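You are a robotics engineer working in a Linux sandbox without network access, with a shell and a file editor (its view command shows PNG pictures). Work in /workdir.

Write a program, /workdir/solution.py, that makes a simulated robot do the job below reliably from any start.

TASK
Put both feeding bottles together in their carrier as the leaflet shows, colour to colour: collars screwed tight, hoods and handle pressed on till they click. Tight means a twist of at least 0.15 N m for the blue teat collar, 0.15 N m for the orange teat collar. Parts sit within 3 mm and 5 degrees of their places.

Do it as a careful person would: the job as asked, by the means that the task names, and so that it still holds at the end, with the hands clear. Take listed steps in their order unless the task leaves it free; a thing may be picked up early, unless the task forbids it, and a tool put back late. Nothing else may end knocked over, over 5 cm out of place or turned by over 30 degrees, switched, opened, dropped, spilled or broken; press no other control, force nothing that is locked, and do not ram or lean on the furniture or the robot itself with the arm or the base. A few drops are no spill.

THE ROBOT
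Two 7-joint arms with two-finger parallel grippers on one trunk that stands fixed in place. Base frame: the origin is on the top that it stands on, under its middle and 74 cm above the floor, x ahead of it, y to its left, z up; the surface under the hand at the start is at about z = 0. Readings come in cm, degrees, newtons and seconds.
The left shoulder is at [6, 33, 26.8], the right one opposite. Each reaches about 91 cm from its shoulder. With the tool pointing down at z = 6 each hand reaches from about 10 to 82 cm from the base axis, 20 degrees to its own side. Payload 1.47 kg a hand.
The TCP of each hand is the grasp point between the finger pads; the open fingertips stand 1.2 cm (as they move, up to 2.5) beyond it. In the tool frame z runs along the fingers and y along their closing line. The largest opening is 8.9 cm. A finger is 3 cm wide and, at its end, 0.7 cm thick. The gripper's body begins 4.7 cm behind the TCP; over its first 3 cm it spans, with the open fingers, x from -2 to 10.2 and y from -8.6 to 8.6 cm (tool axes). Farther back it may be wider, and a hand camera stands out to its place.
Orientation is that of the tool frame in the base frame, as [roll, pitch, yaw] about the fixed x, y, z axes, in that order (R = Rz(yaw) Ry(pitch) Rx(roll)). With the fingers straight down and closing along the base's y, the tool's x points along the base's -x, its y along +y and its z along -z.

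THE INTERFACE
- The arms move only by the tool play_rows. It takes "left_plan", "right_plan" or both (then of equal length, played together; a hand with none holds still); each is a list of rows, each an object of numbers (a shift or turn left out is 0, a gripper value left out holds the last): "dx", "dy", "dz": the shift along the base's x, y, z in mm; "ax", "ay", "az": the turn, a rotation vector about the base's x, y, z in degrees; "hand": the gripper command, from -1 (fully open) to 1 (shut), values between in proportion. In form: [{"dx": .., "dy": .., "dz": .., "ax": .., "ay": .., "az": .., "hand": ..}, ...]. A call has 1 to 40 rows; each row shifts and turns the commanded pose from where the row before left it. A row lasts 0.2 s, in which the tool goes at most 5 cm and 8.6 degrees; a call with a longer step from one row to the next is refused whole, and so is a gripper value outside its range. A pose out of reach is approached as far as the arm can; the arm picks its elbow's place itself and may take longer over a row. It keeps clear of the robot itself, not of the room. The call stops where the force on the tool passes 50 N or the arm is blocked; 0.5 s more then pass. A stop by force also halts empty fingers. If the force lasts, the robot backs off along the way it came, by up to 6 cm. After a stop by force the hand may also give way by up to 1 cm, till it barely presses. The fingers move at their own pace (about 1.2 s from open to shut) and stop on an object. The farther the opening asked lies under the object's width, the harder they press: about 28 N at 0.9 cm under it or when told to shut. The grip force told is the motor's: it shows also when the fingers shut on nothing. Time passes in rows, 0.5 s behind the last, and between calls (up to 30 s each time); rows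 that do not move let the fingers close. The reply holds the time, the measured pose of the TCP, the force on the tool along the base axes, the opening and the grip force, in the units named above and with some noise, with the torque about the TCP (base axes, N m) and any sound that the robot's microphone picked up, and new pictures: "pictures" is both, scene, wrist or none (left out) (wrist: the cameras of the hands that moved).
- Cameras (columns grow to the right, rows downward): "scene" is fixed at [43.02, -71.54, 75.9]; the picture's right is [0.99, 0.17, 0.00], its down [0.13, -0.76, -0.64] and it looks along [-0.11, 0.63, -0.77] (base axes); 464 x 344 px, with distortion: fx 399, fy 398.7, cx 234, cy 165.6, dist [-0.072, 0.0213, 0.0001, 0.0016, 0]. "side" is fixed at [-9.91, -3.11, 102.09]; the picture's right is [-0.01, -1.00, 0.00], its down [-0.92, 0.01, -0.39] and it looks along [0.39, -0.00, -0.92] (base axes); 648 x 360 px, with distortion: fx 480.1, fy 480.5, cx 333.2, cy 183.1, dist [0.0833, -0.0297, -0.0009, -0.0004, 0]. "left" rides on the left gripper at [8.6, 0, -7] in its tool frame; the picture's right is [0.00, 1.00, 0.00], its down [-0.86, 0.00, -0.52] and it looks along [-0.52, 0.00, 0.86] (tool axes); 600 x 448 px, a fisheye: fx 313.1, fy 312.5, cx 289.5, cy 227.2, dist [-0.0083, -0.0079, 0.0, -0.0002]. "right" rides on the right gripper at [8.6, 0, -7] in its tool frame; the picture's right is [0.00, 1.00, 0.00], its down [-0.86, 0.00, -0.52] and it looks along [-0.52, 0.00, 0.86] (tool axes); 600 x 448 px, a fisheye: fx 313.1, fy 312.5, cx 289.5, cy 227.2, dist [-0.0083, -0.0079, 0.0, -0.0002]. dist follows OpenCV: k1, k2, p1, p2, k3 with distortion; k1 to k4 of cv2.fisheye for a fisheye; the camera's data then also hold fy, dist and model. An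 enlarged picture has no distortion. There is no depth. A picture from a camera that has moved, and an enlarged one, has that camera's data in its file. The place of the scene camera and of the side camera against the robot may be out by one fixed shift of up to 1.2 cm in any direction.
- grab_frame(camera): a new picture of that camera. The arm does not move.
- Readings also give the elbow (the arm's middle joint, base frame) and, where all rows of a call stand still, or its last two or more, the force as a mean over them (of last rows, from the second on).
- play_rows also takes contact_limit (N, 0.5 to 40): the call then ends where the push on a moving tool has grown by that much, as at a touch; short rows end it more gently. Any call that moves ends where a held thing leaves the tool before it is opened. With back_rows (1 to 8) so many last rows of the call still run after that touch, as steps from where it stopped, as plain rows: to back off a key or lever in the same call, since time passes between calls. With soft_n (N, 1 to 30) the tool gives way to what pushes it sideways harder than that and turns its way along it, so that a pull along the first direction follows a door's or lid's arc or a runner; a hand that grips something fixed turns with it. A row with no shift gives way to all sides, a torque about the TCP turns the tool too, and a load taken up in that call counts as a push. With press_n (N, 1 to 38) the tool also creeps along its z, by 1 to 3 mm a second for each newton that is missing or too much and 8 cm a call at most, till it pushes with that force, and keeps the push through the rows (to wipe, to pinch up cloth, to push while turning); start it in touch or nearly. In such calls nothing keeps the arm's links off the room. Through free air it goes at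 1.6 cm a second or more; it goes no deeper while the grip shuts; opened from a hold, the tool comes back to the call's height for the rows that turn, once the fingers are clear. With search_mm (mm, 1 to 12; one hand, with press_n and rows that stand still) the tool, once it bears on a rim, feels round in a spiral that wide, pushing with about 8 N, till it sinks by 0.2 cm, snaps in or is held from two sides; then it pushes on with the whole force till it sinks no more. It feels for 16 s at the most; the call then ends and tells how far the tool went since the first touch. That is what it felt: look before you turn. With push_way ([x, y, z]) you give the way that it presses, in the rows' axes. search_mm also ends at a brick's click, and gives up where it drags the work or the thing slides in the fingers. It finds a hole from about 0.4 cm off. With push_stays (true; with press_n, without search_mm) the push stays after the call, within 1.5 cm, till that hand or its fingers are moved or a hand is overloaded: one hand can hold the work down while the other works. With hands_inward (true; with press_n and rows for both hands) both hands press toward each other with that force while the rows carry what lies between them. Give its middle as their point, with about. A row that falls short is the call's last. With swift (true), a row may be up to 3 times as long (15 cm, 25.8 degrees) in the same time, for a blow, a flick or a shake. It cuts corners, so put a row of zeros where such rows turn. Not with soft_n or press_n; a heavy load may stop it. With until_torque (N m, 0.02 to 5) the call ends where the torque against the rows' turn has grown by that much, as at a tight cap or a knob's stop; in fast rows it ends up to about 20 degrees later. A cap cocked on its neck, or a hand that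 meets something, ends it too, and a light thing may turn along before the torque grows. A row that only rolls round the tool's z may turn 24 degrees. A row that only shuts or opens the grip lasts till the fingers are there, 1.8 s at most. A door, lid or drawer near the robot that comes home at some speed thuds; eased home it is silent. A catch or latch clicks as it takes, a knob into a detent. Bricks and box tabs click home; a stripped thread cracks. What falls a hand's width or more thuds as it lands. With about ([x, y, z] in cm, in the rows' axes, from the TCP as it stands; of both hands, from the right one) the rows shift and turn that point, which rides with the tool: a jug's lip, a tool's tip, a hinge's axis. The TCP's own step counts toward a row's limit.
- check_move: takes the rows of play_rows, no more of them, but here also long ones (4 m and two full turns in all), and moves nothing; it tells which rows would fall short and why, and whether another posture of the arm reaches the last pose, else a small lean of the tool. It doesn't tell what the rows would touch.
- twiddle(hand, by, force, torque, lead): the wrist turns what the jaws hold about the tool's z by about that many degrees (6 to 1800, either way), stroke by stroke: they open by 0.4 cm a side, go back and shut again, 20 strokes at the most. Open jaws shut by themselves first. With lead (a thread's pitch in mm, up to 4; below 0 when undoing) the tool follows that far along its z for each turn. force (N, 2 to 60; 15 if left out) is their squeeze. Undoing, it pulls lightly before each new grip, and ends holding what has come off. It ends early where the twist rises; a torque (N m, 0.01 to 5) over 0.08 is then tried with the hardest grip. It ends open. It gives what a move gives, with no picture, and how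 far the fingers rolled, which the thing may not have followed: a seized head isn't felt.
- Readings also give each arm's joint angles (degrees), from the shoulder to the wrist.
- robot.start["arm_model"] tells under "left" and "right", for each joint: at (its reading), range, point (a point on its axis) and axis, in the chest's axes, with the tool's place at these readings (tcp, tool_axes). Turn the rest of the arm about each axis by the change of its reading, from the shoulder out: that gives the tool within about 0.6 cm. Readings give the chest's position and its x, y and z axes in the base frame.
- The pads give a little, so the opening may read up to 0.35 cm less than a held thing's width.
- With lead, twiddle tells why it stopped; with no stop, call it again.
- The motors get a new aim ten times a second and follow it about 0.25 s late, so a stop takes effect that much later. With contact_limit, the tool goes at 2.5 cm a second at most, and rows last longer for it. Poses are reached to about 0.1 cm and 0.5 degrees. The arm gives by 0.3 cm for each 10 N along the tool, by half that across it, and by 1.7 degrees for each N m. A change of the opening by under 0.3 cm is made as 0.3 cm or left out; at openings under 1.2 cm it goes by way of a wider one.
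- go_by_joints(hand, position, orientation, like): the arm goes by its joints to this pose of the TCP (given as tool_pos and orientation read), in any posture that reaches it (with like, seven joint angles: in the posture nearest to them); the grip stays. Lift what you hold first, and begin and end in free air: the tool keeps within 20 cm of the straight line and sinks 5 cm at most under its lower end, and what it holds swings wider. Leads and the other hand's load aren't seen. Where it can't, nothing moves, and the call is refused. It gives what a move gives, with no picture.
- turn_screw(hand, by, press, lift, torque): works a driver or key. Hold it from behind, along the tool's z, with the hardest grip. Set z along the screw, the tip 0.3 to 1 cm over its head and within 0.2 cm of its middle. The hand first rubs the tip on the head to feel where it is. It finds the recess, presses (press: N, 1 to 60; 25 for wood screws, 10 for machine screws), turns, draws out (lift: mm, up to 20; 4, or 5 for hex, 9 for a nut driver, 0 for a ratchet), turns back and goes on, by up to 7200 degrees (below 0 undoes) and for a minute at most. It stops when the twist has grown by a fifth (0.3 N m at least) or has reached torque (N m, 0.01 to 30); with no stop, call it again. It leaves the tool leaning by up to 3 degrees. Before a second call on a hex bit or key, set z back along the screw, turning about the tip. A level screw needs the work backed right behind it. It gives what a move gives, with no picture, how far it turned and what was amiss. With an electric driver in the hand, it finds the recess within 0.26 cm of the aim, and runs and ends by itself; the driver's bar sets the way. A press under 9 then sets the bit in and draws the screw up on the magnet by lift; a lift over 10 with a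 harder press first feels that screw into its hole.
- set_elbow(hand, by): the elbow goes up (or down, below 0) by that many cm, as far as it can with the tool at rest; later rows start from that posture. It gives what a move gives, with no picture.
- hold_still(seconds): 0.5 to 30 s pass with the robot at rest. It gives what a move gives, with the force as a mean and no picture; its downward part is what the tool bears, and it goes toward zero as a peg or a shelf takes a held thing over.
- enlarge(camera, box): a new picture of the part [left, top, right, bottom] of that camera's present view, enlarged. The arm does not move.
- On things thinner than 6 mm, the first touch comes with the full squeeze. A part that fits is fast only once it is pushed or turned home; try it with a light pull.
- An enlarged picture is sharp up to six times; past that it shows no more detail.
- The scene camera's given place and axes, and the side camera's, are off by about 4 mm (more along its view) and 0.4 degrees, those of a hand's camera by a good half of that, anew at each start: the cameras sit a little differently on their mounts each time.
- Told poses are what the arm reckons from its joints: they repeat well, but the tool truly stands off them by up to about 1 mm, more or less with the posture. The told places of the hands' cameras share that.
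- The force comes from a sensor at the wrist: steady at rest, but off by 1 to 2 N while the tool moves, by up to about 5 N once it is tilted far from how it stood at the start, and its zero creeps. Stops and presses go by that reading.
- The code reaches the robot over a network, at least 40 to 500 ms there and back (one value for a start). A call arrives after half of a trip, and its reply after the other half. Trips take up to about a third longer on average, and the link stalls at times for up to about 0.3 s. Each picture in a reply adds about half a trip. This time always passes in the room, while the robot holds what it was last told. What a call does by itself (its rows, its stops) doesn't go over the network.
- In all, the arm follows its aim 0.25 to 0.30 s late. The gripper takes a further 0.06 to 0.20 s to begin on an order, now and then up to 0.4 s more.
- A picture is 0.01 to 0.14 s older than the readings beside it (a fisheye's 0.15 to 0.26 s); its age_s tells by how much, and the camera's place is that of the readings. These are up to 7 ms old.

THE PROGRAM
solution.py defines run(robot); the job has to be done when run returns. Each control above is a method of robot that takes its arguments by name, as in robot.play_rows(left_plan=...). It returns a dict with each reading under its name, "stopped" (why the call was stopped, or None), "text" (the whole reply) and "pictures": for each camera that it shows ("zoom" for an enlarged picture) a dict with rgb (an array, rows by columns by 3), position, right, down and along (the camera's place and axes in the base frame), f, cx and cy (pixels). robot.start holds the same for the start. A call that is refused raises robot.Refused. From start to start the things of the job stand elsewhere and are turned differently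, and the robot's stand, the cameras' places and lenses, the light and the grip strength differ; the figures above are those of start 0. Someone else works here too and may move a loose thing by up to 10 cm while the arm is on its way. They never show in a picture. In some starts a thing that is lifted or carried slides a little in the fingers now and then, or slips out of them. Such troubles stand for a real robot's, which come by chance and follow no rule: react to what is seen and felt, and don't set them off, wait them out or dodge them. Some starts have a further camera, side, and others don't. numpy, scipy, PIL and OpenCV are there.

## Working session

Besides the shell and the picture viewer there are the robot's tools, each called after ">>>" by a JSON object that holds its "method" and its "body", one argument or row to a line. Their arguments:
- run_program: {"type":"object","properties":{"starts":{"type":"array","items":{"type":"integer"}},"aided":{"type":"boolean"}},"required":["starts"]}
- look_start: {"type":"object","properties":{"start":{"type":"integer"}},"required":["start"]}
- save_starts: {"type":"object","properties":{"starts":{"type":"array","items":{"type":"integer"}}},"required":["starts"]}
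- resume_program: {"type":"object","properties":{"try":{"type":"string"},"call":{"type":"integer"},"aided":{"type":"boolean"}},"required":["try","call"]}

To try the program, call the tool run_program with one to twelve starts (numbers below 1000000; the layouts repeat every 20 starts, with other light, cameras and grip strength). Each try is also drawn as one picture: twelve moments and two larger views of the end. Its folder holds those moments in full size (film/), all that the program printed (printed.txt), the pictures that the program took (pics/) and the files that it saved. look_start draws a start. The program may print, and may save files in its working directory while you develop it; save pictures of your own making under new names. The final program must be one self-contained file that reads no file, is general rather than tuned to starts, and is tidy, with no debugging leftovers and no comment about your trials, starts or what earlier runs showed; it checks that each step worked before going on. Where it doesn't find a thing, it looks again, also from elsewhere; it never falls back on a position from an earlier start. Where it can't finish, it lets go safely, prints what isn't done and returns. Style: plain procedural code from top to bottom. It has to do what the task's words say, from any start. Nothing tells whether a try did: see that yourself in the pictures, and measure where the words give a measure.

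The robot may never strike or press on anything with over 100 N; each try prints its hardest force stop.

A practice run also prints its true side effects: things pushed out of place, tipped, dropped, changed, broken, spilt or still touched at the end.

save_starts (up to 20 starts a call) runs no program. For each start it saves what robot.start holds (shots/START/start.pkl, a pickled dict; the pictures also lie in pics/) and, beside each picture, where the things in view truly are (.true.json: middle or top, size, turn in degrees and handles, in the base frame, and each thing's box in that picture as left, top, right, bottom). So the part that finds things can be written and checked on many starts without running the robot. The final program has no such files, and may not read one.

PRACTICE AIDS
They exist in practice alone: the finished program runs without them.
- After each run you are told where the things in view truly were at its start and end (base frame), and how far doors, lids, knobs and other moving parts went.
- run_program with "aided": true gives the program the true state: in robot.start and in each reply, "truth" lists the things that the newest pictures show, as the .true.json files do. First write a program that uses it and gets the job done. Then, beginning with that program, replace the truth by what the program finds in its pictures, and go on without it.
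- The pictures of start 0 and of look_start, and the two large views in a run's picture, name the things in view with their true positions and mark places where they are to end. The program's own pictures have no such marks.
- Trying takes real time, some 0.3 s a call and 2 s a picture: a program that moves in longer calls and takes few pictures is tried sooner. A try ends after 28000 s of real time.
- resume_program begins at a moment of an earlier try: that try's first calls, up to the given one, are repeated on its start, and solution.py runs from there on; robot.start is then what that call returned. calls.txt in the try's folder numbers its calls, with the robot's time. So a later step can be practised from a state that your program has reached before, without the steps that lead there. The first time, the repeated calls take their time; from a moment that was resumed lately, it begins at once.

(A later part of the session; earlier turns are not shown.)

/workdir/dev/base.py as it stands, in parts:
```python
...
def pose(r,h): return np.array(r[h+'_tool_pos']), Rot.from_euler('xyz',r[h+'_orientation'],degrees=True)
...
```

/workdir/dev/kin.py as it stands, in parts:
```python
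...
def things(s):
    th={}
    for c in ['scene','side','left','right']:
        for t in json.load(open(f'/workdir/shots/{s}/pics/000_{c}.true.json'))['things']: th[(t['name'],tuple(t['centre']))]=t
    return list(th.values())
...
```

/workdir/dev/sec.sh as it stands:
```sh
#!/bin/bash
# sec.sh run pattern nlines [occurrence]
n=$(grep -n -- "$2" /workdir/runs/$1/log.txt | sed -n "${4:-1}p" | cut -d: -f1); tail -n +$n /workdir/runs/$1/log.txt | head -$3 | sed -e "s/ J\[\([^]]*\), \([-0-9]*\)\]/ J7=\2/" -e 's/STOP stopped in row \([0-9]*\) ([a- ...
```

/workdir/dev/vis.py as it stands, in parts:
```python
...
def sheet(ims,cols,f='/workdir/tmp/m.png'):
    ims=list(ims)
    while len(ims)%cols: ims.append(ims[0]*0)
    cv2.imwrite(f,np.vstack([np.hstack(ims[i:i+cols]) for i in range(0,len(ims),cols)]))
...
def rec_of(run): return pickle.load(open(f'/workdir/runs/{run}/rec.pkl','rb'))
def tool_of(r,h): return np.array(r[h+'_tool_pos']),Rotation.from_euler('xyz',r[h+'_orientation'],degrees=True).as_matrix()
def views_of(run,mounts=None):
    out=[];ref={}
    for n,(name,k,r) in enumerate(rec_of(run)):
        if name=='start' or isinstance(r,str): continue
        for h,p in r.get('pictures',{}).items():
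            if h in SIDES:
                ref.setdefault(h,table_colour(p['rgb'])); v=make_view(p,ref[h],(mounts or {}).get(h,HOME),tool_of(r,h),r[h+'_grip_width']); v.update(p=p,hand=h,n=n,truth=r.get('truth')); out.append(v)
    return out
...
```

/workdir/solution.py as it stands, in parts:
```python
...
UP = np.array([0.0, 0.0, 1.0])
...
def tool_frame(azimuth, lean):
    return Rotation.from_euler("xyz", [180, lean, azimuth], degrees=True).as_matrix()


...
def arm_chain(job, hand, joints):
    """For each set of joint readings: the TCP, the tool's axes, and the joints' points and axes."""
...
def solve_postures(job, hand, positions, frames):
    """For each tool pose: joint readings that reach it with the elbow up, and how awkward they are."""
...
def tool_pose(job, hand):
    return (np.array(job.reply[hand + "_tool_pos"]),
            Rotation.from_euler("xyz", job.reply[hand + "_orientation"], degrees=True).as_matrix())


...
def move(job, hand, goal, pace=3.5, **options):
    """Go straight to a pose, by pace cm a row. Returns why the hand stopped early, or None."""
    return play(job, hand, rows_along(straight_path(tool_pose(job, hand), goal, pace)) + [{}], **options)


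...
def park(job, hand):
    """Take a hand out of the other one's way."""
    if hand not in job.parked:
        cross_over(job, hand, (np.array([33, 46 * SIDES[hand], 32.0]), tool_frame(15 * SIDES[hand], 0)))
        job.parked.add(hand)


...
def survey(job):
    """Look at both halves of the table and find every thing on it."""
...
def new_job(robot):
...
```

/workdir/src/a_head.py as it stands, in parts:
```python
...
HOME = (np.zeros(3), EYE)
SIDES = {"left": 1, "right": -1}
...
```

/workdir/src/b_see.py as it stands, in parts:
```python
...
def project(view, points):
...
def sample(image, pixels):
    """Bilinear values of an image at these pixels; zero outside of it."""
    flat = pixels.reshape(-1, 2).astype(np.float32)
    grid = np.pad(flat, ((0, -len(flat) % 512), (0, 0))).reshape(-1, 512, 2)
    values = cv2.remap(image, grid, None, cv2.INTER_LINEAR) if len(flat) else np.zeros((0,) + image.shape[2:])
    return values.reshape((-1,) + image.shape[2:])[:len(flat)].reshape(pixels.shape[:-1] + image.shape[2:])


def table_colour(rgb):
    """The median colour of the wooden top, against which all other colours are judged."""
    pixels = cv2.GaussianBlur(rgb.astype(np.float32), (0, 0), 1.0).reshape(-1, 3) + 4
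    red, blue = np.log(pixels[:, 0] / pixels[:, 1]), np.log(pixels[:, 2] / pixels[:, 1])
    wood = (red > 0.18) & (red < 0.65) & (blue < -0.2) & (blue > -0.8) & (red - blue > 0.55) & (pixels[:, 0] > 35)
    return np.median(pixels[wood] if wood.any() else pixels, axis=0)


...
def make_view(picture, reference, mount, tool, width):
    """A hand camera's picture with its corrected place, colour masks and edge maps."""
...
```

View /workdir/runs/019_start17/film.png

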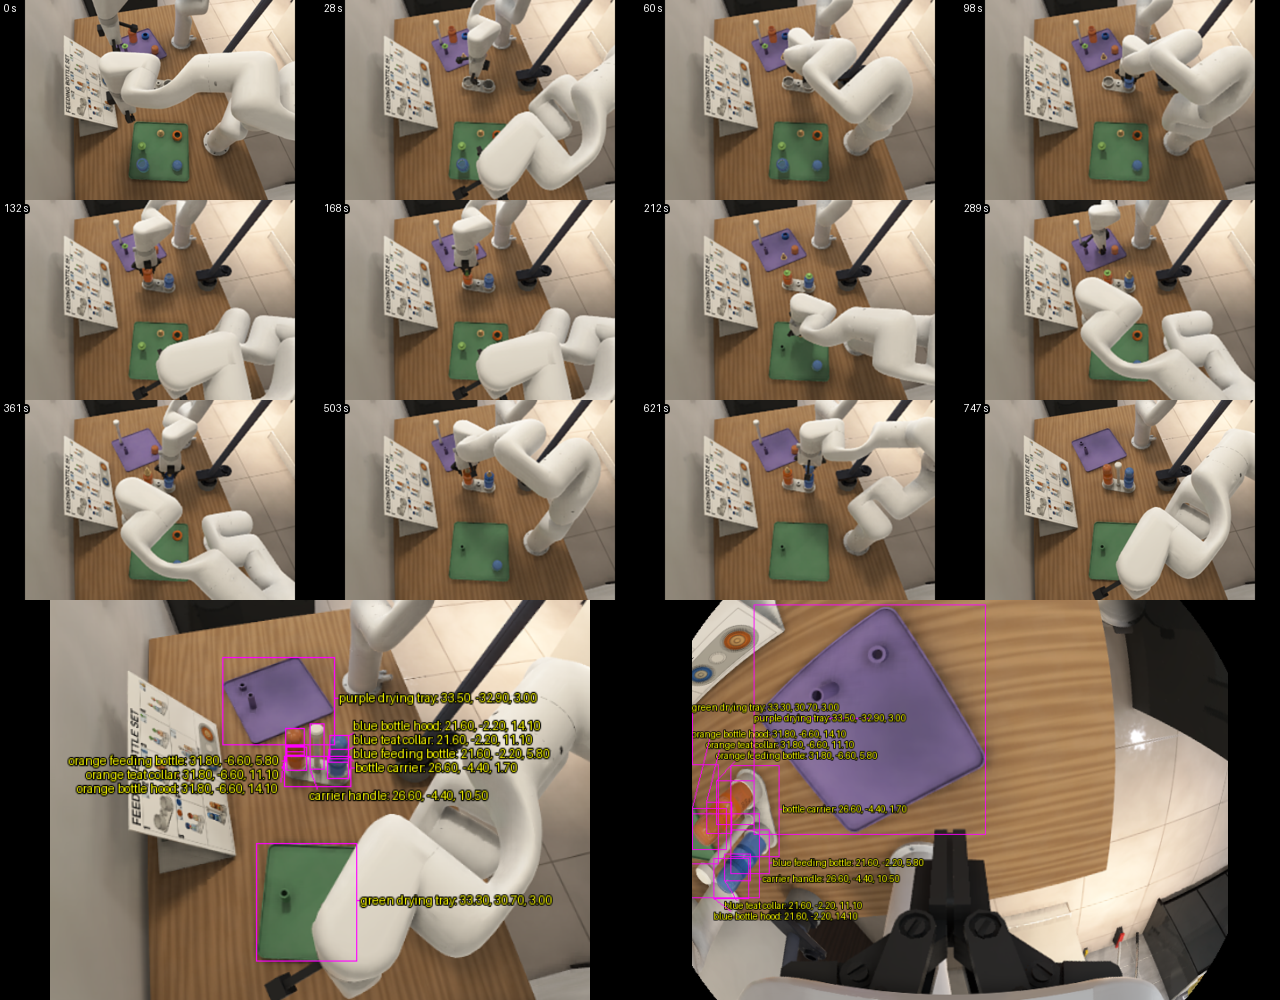

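```bash
cd /workdir; cat > tmp/j2.py <<'EOF'
import sys; sys.path.insert(0,'/workdir/dev')
from vis import *
ims=[]
for s in (15,17):
    R=rec_of(f'019_start{s}'); P=R[0][2]['pictures']
    print(s,{k:np.round(p['position']).tolist() for k,p in P.items()})
    for k in ('side','scene'):
        if k in P: ims.append(cv2.resize(P[k]['rgb'][:,:,::-1],(520,330)))
    v=[v for v in views_of(f'019_start{s}') if v['hand']=='left'][0]; ims.append(cv2.resize(v['p']['rgb'][:,:,::-1],(520,330)))
    while len(ims)%3: ims.append(ims[0]*0)
sheet(ims,3)
for d in sorted(glob.glob('/workdir/runs/01[89]_start*')):
    R=rec_of(d.split('/')[-1]); o=[]
    for h in SIDES:
        J=np.array([r[h+'_joint angles'] for n,k,r in R if not isinstance(r,str)]); E=np.array([r[h+'_elbow'] for n,k,r in R if not isinstance(r,str)])
        o.append('%s J3 %4d..%4d |y|max %d ymin %d xmin %d zmin %d'%(h[0],J[:,2].min(),J[:,2].max(),abs(E[:,1]).max(),abs(E[:,1]).min(),E[:,0].min(),E[:,2].min()))
    print(d[-11:],' | '.join(o))
EOF
python3 tmp/j2.py
```

```text
15 {'scene': [-18.0, 30.0, 87.0], 'right': [31.0, -25.0, 40.0], 'left': [30.0, 9.0, 39.0], 'side': [12.0, -19.0, 107.0]}
17 {'scene': [37.0, 50.0, 93.0], 'right': [36.0, -14.0, 33.0], 'left': [34.0, 18.0, 34.0], 'side': [4.0, -85.0, 44.0]}
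/018_start0 l J3  -31.. 144 |y|max 44 ymin 17 xmin -16 zmin 38 | r J3 -130.. 104 |y|max 62 ymin 18 xmin -16 zmin 14
/018_start2 l J3  -15.. 154 |y|max 56 ymin 19 xmin -14 zmin 41 | r J3  -23.. 140 |y|max 62 ymin 18 xmin -14 zmin 26
/018_start3 l J3  -31..  74 |y|max 37 ymin 20 xmin -15 zmin 43 | r J3  -38.. 138 |y|max 62 ymin 11 xmin -14 zmin 24
/018_start4 l J3  -36..  79 |y|max 42 ymin 19 xmin -17 zmin 44 | r J3  -39.. 102 |y|max 45 ymin 4 xmin -13 zmin 31
/018_start5 l J3  -23..  92 |y|max 42 ymin 4 xmin -14 zmin 36 | r J3  -51..  74 |y|max 41 ymin 18 xmin -12 zmin 47
/018_start6 l J3  -28..  68 |y|max 48 ymin 20 xmin -15 zmin 47 | r J3  -24.. 174 |y|max 54 ymin 22 xmin -14 zmin 41
/019_start1 l J3  -54..  85 |y|max 47 ymin 17 xmin -13 zmin 48 | r J3  -28.. 149 |y|max 61 ymin 8 xmin -14 zmin 34
019_start10 l J3  -81..  99 |y|max 52 ymin 13 xmin -12 zmin 45 | r J3  -29..  89 |y|max 40 ymin 12 xmin -14 zmin 45
019_start11 l J3  -22..  92 |y|max 38 ymin 12 xmin -14 zmin 46 | r J3  -35.. 161 |y|max 56 ymin 25 xmin -14 zmin 36
019_start12 l J3  -42..  61 |y|max 39 ymin 16 xmin -13 zmin 45 | r J3  -32.. 145 |y|max 62 ymin 5 xmin -14 zmin 24
019_start13 l J3 -126..  45 |y|max 62 ymin 29 xmin -15 zmin 24 | r J3 -126..  76 |y|max 62 ymin 4 xmin -14 zmin 25
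019_start14 l J3  -50..  87 |y|max 49 ymin 13 xmin -13 zmin 44 | r J3  -29..  93 |y|max 41 ymin 6 xmin -14 zmin 39
019_start15 l J3  -24.. 155 |y|max 50 ymin 18 xmin -14 zmin 43 | r J3  -42..  65 |y|max 49 ymin 21 xmin -16 zmin 46
019_start16 l J3  -59..  80 |y|max 50 ymin 19 xmin -14 zmin 46 | r J3  -29..  63 |y|max 43 ymin 18 xmin -13 zmin 48
019_start17 l J3  -38.. 152 |y|max 58 ymin 13 xmin -15 zmin 37 | r J3  -51..  70 |y|max 41 ymin 25 xmin -14 zmin 47
/019_start7 l J3  -46..  86 |y|max 55 ymin 16 xmin -13 zmin 46 | r J3  -32..  69 |y|max 43 ymin 20 xmin -14 zmin 47
/019_start8 l J3  -23..  75 |y|max 39 ymin 20 xmin -15 zmin 47 | r J3  -35.. 151 |y|max 54 ymin 10 xmin -15 zmin 41
/019_start9 l J3  -16..  83 |y|max 36 ymin 17 xmin -15 zmin 44 | r J3  -34.. 160 |y|max 56 ymin 20 xmin -14 zmin 34
```

View /workdir/tmp/m.png

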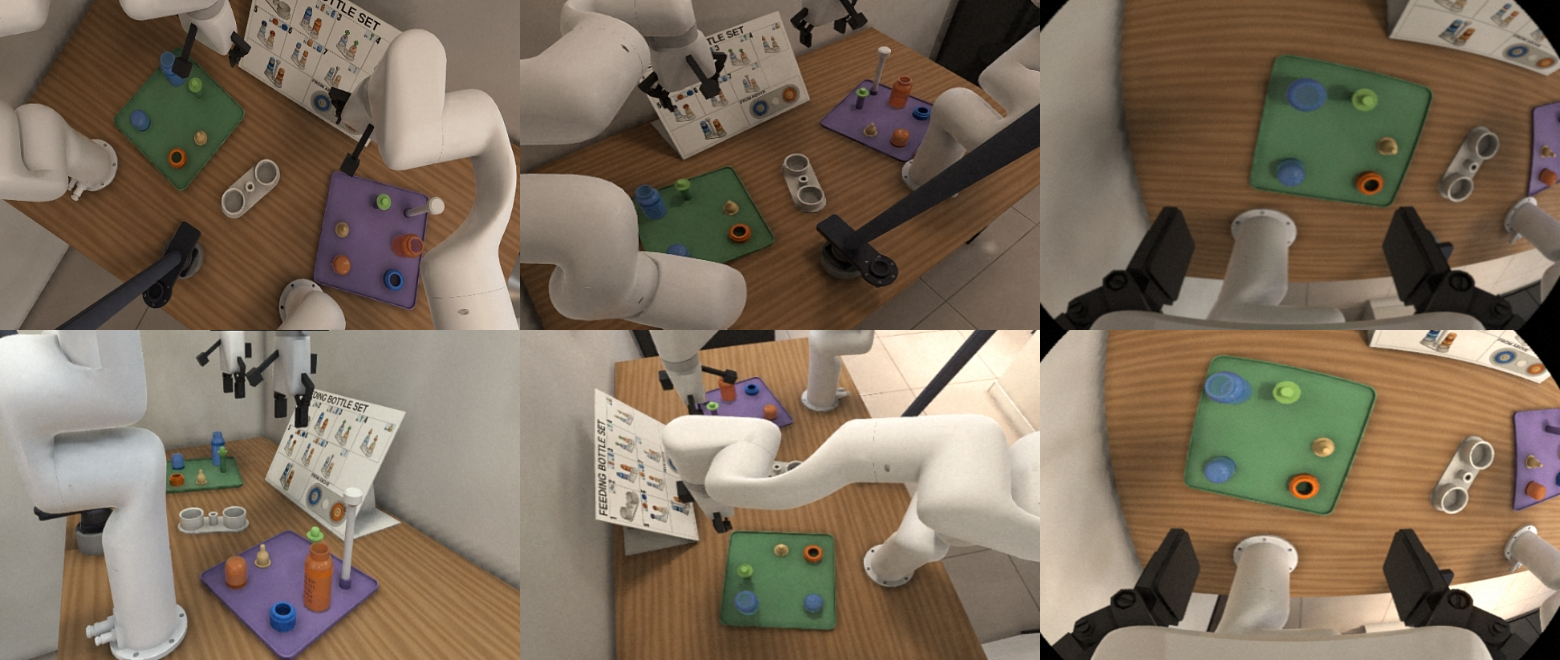

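```bash
cd /workdir; cat > tmp/t10.py <<'EOF'

def gj(job, hand, pose, like=None):
    like = solve_postures(job, hand, pose[0][None], pose[1][None])[0][0] if like is None else like
    t0, j0 = job.reply["time_s"], np.array(job.reply[hand + "_joint angles"])
    try:
        job.reply = job.robot.go_by_joints(hand=hand, position=pose[0].tolist(), like=list(map(float, like)),
                                           orientation=Rotation.from_matrix(pose[1]).as_euler("xyz", degrees=True).tolist())
    except job.robot.Refused as e:
        print("REFUSED", pose[0], e); return
    j1 = np.array(job.reply[hand + "_joint angles"])
    tcp = arm_chain(job, hand, np.linspace(j0, j1, 21))[0]
    print("to", pose[0].round(1), "dt %.1f" % (job.reply["time_s"] - t0), "dJ", (j1 - j0).round(), "like err", (j1 - like).round(), "pos err", (tool_pose(job, hand)[0] - pose[0]).round(2),
          "lin sink %.1f" % (min(tcp[0, 2], tcp[-1, 2]) - tcp[:, 2].min()), job.reply["stopped"], "|", job.reply["text"].split("\n")[0][:200])

def run(robot):
    np.set_printoptions(precision=2, suppress=True, linewidth=200)
    job = new_job(robot)
    survey(job)
    for t in job.things.values(): print(t.name, t.pose[0].round(1), end="; ")
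    print(); print("fence", job.fixtures[job.fixtures[:, 2] == 60][:, :2].tolist())
    park(job, "right")
    c = job.things["carrier"].pose[0]; b = job.things["blue bottle"].pose[0]
    P = (np.array([33, 42, 32.0]), tool_frame(15, 0))
    gj(job, "left", P)
    print(job.reply["text"])
    gj(job, "left", (c + UP * 22, tool_frame(24, 0)))
    gj(job, "left", (c + UP * 22, tool_frame(-146, 0)))
    move(job, "left", (c + UP * 11, tool_frame(-146, 0))); print(job.reply["left_joint angles"])
    move(job, "left", (c + UP * 22, tool_frame(-146, 0))); print(job.reply["left_joint angles"])
    gj(job, "left", (c + UP * 22, tool_frame(-146, 0)))
    gj(job, "left", (np.array([20, -12, 22.0]), tool_frame(-100, 0)))
    gj(job, "left", (np.array([20, -12, 8.0]), tool_frame(-100, 0)))
    gj(job, "left", (np.array([20, -12, 18.0]), tool_frame(-100, 20)))
    gj(job, "left", (np.array([25, 50, 18.0]), tool_frame(100, 20)))
    gj(job, "left", (np.array([25, 50, 18.5]), tool_frame(100, 20)))
    gj(job, "left", (b * (1, 1, 0) + (0, 12, 18), tool_frame(0, 0)))
    gj(job, "left", (b * (1, 1, 0) + (0, 13, 8), tool_frame(0, 0)))
    gj(job, "left", (b * (1, 1, 0) + (2, -22, 8), tool_frame(0, 0)))
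    gj(job, "left", P)
    gj(job, "left", (np.array([33, 58, 32.0]), tool_frame(15, 0)))
EOF
cat src/*.py tmp/t10.py > solution.py
```

```text
(no output)
```

>>> {"method": "run_program", "body": {
  "starts": [17],
  "aided": true
}}

```text
start 17: the program ran to its end; ended at 55 s after 23 calls; force stops 0; side effects: none; picture: runs/020_start17/film.png
truly, at the start (base frame, cm): bottle carrier middle [26.7, -4.3, 1.7], turned -23.0 degrees; blue feeding bottle middle [42.1, 36.6, 5.7], turned -105.0 degrees; vent tube middle [41.1, 28.6, 4.6], turned 75.0 degrees; teat middle [31.3, 22.9, 2.5], turned 75.0 degrees; orange feeding bottle middle [35.5, -40.6, 5.7], turned -75.0 degrees; vent tube middle [41.2, -30.8, 4.6], turned 105.0 degrees; teat middle [31.4, -25.2, 2.5], turned 105.0 degrees; blue teat collar middle [27.5, -41.7, 1.6], turned 105.0 degrees; blue bottle hood middle [27.4, 39.4, 2.7], turned 75.0 degrees; orange teat collar middle [23.8, 25.9, 1.6], turned 75.0 degrees; orange bottle hood middle [23.9, -28.2, 2.7], turned 105.0 degrees; carrier handle middle [43.4, -39.1, 9.7], turned 105.0 degrees; bottle leaflet middle [61.9, -5.0, 13.3], turned -88.0 degrees; green drying tray middle [33.3, 30.6, 3.0], turned -105.0 degrees; purple drying tray middle [33.4, -32.9, 3.0], turned -75.0 degrees
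truly, at the end (base frame, cm): bottle carrier middle [26.7, -4.3, 1.7], turned -23.0 degrees; blue feeding bottle middle [42.5, 33.0, 5.7], turned -78.0 degrees; vent tube middle [41.0, 28.5, 4.6], turned 72.0 degrees; teat middle [31.3, 22.9, 2.5], turned 75.0 degrees; orange feeding bottle middle [35.5, -40.6, 5.7], turned -75.0 degrees; vent tube middle [41.2, -30.8, 4.6], turned 105.0 degrees; teat middle [31.4, -25.2, 2.5], turned 105.0 degrees; blue teat collar middle [27.5, -41.7, 1.6], turned 105.0 degrees; blue bottle hood middle [27.4, 39.4, 2.7], turned 75.0 degrees; orange teat collar middle [23.8, 25.9, 1.6], turned 75.0 degrees; orange bottle hood middle [23.9, -28.2, 2.7], turned 105.0 degrees; carrier handle middle [43.4, -39.1, 9.7], turned 105.0 degrees; purple drying tray middle [33.4, -32.9, 3.0], turned -75.0 degrees; green drying tray middle [33.3, 30.6, 3.0], turned -105.0 degrees
orque: [0.01, 0.04, 0.0]
right_grip_width: 8.88
right_grasp_force: 0.1
right_joint angles: [14.1, -41.5, -27.5, 132.4, -18.0, 85.9, 9.0]
right_elbow: [-8.81, -39.21, 51.81]
chest position: [-0.01, -0.01, 26.8]
chest axes: [[1.0, 0.0, 0.0], [0.0, 1.0, 0.0], [0.0, 0.0, 1.0]]
to [27.  -4.1 22. ] dt 2.7 dJ [ 76.  31.   3.  -8.   0. -22.  87.] like err [-2.  0.  2. -0.  0.  0. -0.] pos err [ 0.01 -0.04 -0.01] lin sink 0.0 None | time_s: 25.9
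to [27.  -4.1 22. ] dt 4.4 dJ [   6.   -0.   -6.    0.   -1.   -0. -169.] like err [ 3. -0. -3.  0. -0. -0.  0.] pos err [ 0.01  0.02 -0.03] lin sink 0.0 None | time_s: 30.3
[62.8, 2.2, -2.2, 135.8, 0.0, 42.0, -85.2]
[61.8, -7.5, -1.2, 126.4, -0.2, 61.1, -85.6]
to [27.  -4.1 22. ] dt 1.0 dJ [0. 0. 0. 0. 0. 0. 0.] like err [ 1.  0. -1. -0. -0.  0.  0.] pos err [-0.04  0.   -0.  ] lin sink 0.0 None | time_s: 35.0
to [ 20. -12.  22.] dt 2.2 dJ [ 3.  8.  9. -9.  0.  1. 58.] like err [-8.  0.  8. -0. -0.  0.  0.] pos err [ 0.01  0.   -0.01] lin sink 0.0 None | time_s: 37.2
to [ 20. -12.   8.] dt 1.6 dJ [  6.  12.  -5.  10.  -1. -22.   0.] like err [-2.  0.  2. -0. -1.  0.  1.] pos err [-0.03  0.01 -0.04] lin sink 0.0 None | time_s: 38.8
to [ 20. -12.  18.] dt 1.8 dJ [  3.   4.   1. -26.  -8.  40.   6.] like err [-2. -0.  3.  0. -1. -0.  1.] pos err [ 0.01 -0.02  0.01] lin sink 0.0 None | time_s: 40.6
to [25. 50. 18.] dt 3.5 dJ [-126.  -46.   -5.   50.   23.   -8.   61.] like err [ 1. -0. -1.  0. -0. -0.  0.] pos err [-0.03 -0.02 -0.03] lin sink 0.0 None | time_s: 44.1
to [25.  50.  18.5] dt 1.1 dJ [ 0. -0.  0. -1. -0.  1.  0.] like err [ 1. -0. -1.  0. -0. -0.  0.] pos err [ 0.01 -0.02 -0.05] lin sink 0.0 None | time_s: 45.2
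to [42.3 48.4 18. ] dt 2.4 dJ [ 28.  18.   3. -14. -14. -19. -64.] like err [-1.  0.  1.  0. -0.  0.  0.] pos err [ 0.04  0.02 -0.01] lin sink 0.0 None | time_s: 47.6
to [42.3 49.4  8. ] dt 1.4 dJ [ -0.  12.  -1.   6.   0. -18.  -2.] like err [ 1.  0. -1. -0.  0.  0. -0.] pos err [0.03 0.   0.02] lin sink 0.0 None | time_s: 49.0
to [44.3 14.4  8. ] dt 2.2 dJ [48.  4.  2. -5. -0.  1. 50.] like err [-1.  0.  2.  0.  0.  0.  0.] pos err [-0.03 -0.07  0.02] lin sink 0.0 None | time_s: 51.2
to [33. 42. 32.] dt 2.0 dJ [-42. -44.  -2.  -2.  -0.  46. -30.] like err [ 1. -0. -1.  0. -0. -0. -0.] pos err [-0.01 -0.01  0.01] lin sink 0.0 None | time_s: 53.2
to [33. 58. 32.] dt 1.6 dJ [-24.  15.   2. -10.  -1.  -7. -21.] like err [ 1. -2.  2.  3. -1. -2.  3.] pos err [ 0.32 -1.08 -0.22] lin sink 0.0 None | time_s: 54.8
```

```bash
cd /workdir; head -3 runs/020_start17/printed.txt | cut -c1-700; cat > tmp/w1.py <<'EOF'
import sys; sys.path.insert(0,'/workdir/dev')
from vis import *
for s in range(18):
    run=[r for r in (f'018_start{s}',f'019_start{s}') if glob.glob('/workdir/runs/'+r)][0]
    R=rec_of(run); V=[]
    for n,(name,k,r) in enumerate(R[:8]):
        for h,p in r.get('pictures',{}).items():
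            if n and h in SIDES and len(V)<2: V.append(make_view(p,table_colour(p['rgb']),HOME,tool_of(r,h),r[h+'_grip_width']))
    xs, ys = np.arange(8.0, 76), np.arange(-90.0, 91)
    ground = np.stack(np.meshgrid(xs, ys, [0.0], indexing="ij"), axis=-1)[:, :, 0]
    clear = np.max([sample(view["masks"][name], project(view, ground)) for view in V for name in ("wood", "tray")], 0)
    clear = cv2.morphologyEx((clear > 0.5).astype(np.uint8), cv2.MORPH_OPEN, np.ones((3, 3), np.uint8)) > 0
    print(s,'L',[int(ys[row].max()) for row in clear[12:46:8]],'R',[int(ys[row].min()) for row in clear[12:46:8]])
EOF
python3 tmp/w1.py
```

```text
carrier [27.  -4.1  0. ]; handle [ 43.9 -39.1   0.6]; blue bottle [42.3 36.4  0.4]; blue vent [41.2 28.5  0.7]; blue teat [31.6 22.8  0.4]; blue collar [ 28.  -41.8   0.4]; blue hood [27.8 39.2  0.4]; orange bottle [ 36.  -40.7   0.4]; orange vent [ 41.6 -30.8   0.7]; orange teat [ 31.8 -25.1   0.4]; orange collar [24.2 25.8  0.4]; orange hood [ 24.3 -28.3   0.4]; 
fence [[8.0, 66.0], [8.0, -74.0], [12.0, 66.0], [12.0, -74.0], [16.0, 66.0], [16.0, -74.0], [20.0, 66.0], [20.0, -74.0], [24.0, 66.0], [24.0, -74.0], [28.0, 65.0], [28.0, -75.0], [32.0, 66.0], [32.0, -75.0], [36.0, 66.0], [36.0, -75.0], [40.0, 66.0], [40.0, -75.0], [44.0, 66.0], [44.0, -74.0], [48.0, 66.0], [48.0, -75.0]]
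to [33. 42. 32.] dt 1.5 dJ [-13.  16. -10.  -5.  -8.  -0.  -5.] like err [ 1.  0. -0. -0. -0.  0.  0.] pos err [0.03 0.02 0.01] lin sink 0.0 None | time_s: 23.2
0 L [62, 62, 62, 62, 62] R [-69, -70, -70, -70, -70]
1 L [73, 73, 73, 73, 72] R [-59, -60, -60, -60, -60]
2 L [67, 67, 67, 67, 67] R [-65, -66, -66, -66, -65]
3 L [77, 77, 77, 77, 77] R [-55, -55, -55, -55, -55]
4 L [67, 67, 67, 67, 67] R [-65, -66, -65, -65, -65]
5 L [61, 61, 61, 62, 62] R [-70, -71, -71, -71, -71]
6 L [71, 72, 71, 71, 72] R [-60, -61, -61, -60, -60]
7 L [72, 72, 72, 72, 72] R [-60, -61, -61, -61, -61]
8 L [72, 72, 72, 72, 72] R [-60, -60, -61, -60, -60]
9 L [67, 67, 67, 67, 67] R [-65, -66, -66, -65, -65]
10 L [62, 62, 62, 62, 62] R [-70, -71, -71, -71, -71]
11 L [67, 67, 67, 67, 67] R [-65, -66, -65, -65, -65]
12 L [78, 78, 77, 78, 77] R [-55, -55, -55, -55, -55]
13 L [67, 67, 67, 67, 67] R [-65, -66, -65, -65, -65]
14 L [67, 68, 68, 68, 68] R [-64, -64, -65, -65, -65]
15 L [57, 57, 57, 58, 57] R [-75, -76, -76, -76, -76]
16 L [62, 62, 62, 62, 62] R [-70, -70, -71, -70, -71]
17 L [62, 62, 62, 62, 62] R [-70, -71, -71, -70, -71]
```

```bash
cd /workdir; cat > tmp/j3.py <<'EOF'
import sys; sys.path.insert(0,'/workdir/dev')
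from vis import *
import re
from collections import defaultdict
D=defaultdict(list)
for d in sorted(glob.glob(f'/workdir/runs/{sys.argv[1]}_start*')):
    run=d.split('/')[-1]; R=rec_of(run); job=SimpleNamespace(start=R[0][2]); ctx={}; cur=''
    for l in open(d+'/log.txt'):
        if l.startswith('>> '): cur=l[3:].split('(')[0]
        m=re.match(r'  #(\d+)',l)
        if m: ctx[int(m[1])]=cur
    for h in SIDES:
        ok=[(n,k,r) for n,(nm,k,r) in enumerate(R) if not isinstance(r,str)]
        T=[tool_of(r,h) for n,k,r in ok]; J,_=solve_postures(job,h,np.array([t[0] for t in T]),np.array([t[1] for t in T]))
        En=arm_chain(job,h,J)[2][:,3]; E=np.array([r[h+'_elbow'] for n,k,r in ok]); off=np.linalg.norm(E-En,axis=1)
        for i in range(1,len(ok)):
            n,k,r=ok[i]; rows=k.get(h+'_plan')
            if rows is None and k.get('hand')!=h: continue
            L=np.hypot(sum(x.get('dx',0) for x in rows),sum(x.get('dy',0) for x in rows))/10 if rows else -1
            kind=(ctx.get(n,''),'joints' if rows is None else 'far' if L>9 else 'press' if 'press_n' in k else 'roll' if abs(sum(x.get('az',0) for x in rows))>60 else 'near')
            D[kind].append((off[i]-off[i-1],off[i],run,n))
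for k,v in sorted(D.items()):
    a=np.array([x[:2] for x in v]); i=a[:,0].argmax(); j=a[:,1].argmax()
    if a[:,0].max()>2 or a[:,1].max()>6: print(k,len(v),'growth p90 %.1f max %.1f'%(np.percentile(a[:,0],90),a[i,0]),v[i][2:],'off max %.1f'%a[j,1])
EOF
python3 tmp/j3.py 019
```

```text
('aim', 'far') 136 growth p90 13.1 max 23.9 ('019_start17', 250) off max 31.5
('aim', 'near') 828 growth p90 0.7 max 6.1 ('019_start16', 80) off max 34.1
('aim', 'press') 29 growth p90 0.3 max 1.3 ('019_start9', 113) off max 33.1
('calibrate', 'far') 47 growth p90 9.1 max 18.1 ('019_start9', 16) off max 26.9
('calibrate', 'near') 144 growth p90 1.6 max 6.8 ('019_start7', 14) off max 22.0
('calibrate', 'roll') 24 growth p90 8.8 max 15.0 ('019_start11', 12) off max 22.0
('fetch', 'far') 181 growth p90 13.7 max 30.8 ('019_start9', 69) off max 45.6
('fetch', 'near') 874 growth p90 0.4 max 3.7 ('019_start12', 44) off max 45.6
('fetch', 'roll') 10 growth p90 13.0 max 15.0 ('019_start9', 41) off max 33.1
('press_home', 'far') 12 growth p90 13.3 max 14.0 ('019_start13', 308) off max 29.5
('press_home', 'near') 252 growth p90 0.4 max 7.6 ('019_start9', 248) off max 31.7
('press_home', 'press') 56 growth p90 0.0 max 0.1 ('019_start14', 253) off max 31.6
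('relocate', 'far') 8 growth p90 5.4 max 7.9 ('019_start8', 11) off max 16.8
('relocate', 'near') 18 growth p90 0.3 max 2.9 ('019_start16', 261) off max 16.7
('relocate', 'roll') 4 growth p90 8.5 max 9.5 ('019_start11', 37) off max 14.6
('run_down', 'near') 338 growth p90 0.3 max 2.6 ('019_start16', 211) off max 41.7
('run_down', 'press') 72 growth p90 10.3 max 27.4 ('019_start13', 197) off max 41.2
('run_down', 'roll') 70 growth p90 12.8 max 19.1 ('019_start9', 139) off max 27.2
('survey', 'far') 22 growth p90 7.6 max 8.3 ('019_start8', 3) off max 8.9
('survey', 'near') 48 growth p90 0.0 max 0.1 ('019_start17', 1) off max 38.5
('take_hold', 'far') 24 growth p90 11.7 max 14.9 ('019_start7', 153) off max 16.7
('take_hold', 'near') 144 growth p90 0.5 max 20.4 ('019_start13', 215) off max 22.7
('twist_tight', 'far') 48 growth p90 15.6 max 19.4 ('019_start8', 230) off max 23.2
('twist_tight', 'near') 312 growth p90 0.4 max 10.2 ('019_start13', 177) off max 31.6
```

```bash
cd /workdir; python3 - <<'EOF'
import glob,re,numpy as np
from collections import defaultdict
D=defaultdict(list)
for f in glob.glob('runs/019_*/log.txt'):
    L=open(f).read().split('\n'); cur=None
    for l in L:
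        m=re.match(r'>> put_in\(\w+ (?:\w+ )?(\w+)\)',l)
        if m: cur=m[1]
        if l.startswith('<< put_in'): cur=None
        m=re.search(r' w([\d.]+)/(\d+) ',l)
        if cur and m and l.startswith('  #'): D[cur].append((float(m[1]),int(m[2])))
for k,v in D.items(): v=np.array(v); print(k,len(v),'w',np.percentile(v[:,0],[0,5,50,95,100]),'F',np.percentile(v[:,1],[0,5,50,100]))
EOF
grep -B3 -A6 "slid\|measure_grip(orange bottle) -> (0.62" runs/019_start11/log.txt | cut -c1-150 | head -12; dev/sec.sh 019_start8 'survey' 12 1 200; grep -A1 "reach" runs/019_start9/log.txt | cut -c1-300
```

```text
bottle 110 w [4.67 5.11 5.16 5.21 5.21] F [17. 20. 23. 28.]
vent 97 w [1.75 1.75 1.78 1.81 1.81] F [18.  18.8 22.  24. ]
teat 126 w [2.35   2.35   2.44   2.6775 2.69  ] F [ 6.  6.  8. 18.]
collar 107 w [4.67  4.673 4.73  4.77  4.77 ] F [20. 20. 23. 28.]
hood 108 w [4.27  4.287 4.35  4.51  4.53 ] F [ 6.    6.35  8.   17.  ]
handle 48 w [3.35 3.35 3.37 3.41 3.41] F [20.  21.  25.5 28. ]
 = choose_placing(right orange bottle) -> 260.00 
  #62 t153 r n24  p[34.22, -2.85, 13.46] o[0.3, -100.2] F[-0.4, 0.0, -0.3] Tz0.00 w5.12/26 J[-100, 3, 147, 136, -1, 46, 148]  
  #63 t154 r n1 {'pictures': 'wrist'} p[34.22, -2.87, 13.45] o[0.2, -100.2] F[-0.4, 0.0, -0.3] Tz0.00 w5.12/26 J[-100, 3, 147, 136, -1, 46, 148]  
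 = measure_grip(orange bottle) -> (0.62,0.85) ERR bottle -0.08 0.00 -0.06 tilt 2/1
 = locate_carrier() -> True ERR carrier -0.07 0.05 -0.00 tilt 0/0
  #64 t156 r n2  p[34.1, -3.12, 13.0] o[1.6, -100.2] F[-0.7, -0.4, 0.0] Tz-0.01 w5.12/27 J[-100, 4, 147, 139, -2, 43, 148]  
  #65 t157 r n1 {'pictures': 'wrist'} p[34.11, -3.11, 13.01] o[1.6, -100.2] F[-0.6, -0.3, -0.1] Tz-0.01 w5.12/27 J[-100, 4, 147, 139, -2, 43, 148]  
 = measure_grip(orange bottle) -> (0.04,0.85) ERR bottle -0.05 0.03 0.00 tilt 0/1
 = locate_carrier() -> True ERR carrier -0.05 0.01 -0.00 tilt 0/0
  #66 t158 r n2  p[34.24, -3.04, 12.98] o[1.6, -99.7] F[-0.6, -0.2, -0.2] Tz0.00 w5.12/27 J[-100, 4, 146, 138, -1, 43, 147]  
>> survey()
  #1 t2 l n2  p[38.23,50.52,33.15] o[0.1,-180.0] F[-0.0,0.0,0.0] Tz0.00 w8.88/0 J7=141  
  #2 t3 r n2  p[46.27,-1.34,33.03] o[0.1,-179.9] F[0.2,-0.2,-0.2] Tz0.00 w8.88/0 J7=-140  
  #3 t8 r n25  p[30.96,-28.0,34.94] o[-10.0,0.0] F[0.2,-0.5,-0.1] Tz0.00 w8.88/0 J7=0  
  #4 t14 l n25  p[30.96,28.0,34.9] o[-10.3,0.1] F[-0.0,-0.1,0.0] Tz0.00 w8.88/0 J7=4  
  #5 t15 l n1 {pictures: wrist} p[30.96,28.0,34.9] o[-10.3,0.1] F[0.2,-0.0,0.1] Tz0.01 w8.88/0 J7=4  
  #6 t16 r n1 {pictures: wrist} p[30.97,-28.0,34.95] o[-10.0,0.0] F[0.5,-0.4,-0.0] Tz0.00 w8.88/0 J7=-1  
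>> relocate(orange bottle)
  #7 t21 r n8  p[32.98,-46.02,32.07] o[0.0,-15.0] F[0.0,-0.7,0.0] Tz0.00 w8.88/0 J7=-9  
  #8 t22 l n4  p[30.88,28.02,31.01] o[-9.9,0.1] F[0.1,0.0,-0.0] Tz0.01 w8.88/0 J7=4  
  #9 t23 l n1 {pictures: wrist} p[30.88,28.02,31.02] o[-9.9,0.1] F[-0.2,-0.1,0.3] Tz0.01 w8.88/0 J7=4  
  #10 t26 l n8  p[33.03,46.02,32.0] o[0.0,14.6] F[-0.2,0.5,0.1] Tz0.01 w8.88/0 J7=-5  
  #40 t102 r n26  p[28.4, -41.08, 23.3] o[-0.2, -179.1] F[-0.2, 0.0, -0.1] Tz0.01 w7.62/0 J[-175, 52, 160, 154, -15, 76, 175]  {'right hand out of reach, approached as far as the arm can': 'row 22 (row 22: joint 1, 7 at its end (1 is at the shoulder); short by 0.6 cm and 8.0 degrees)', 'head pan, ti
>> fetch(orange bottle)
```

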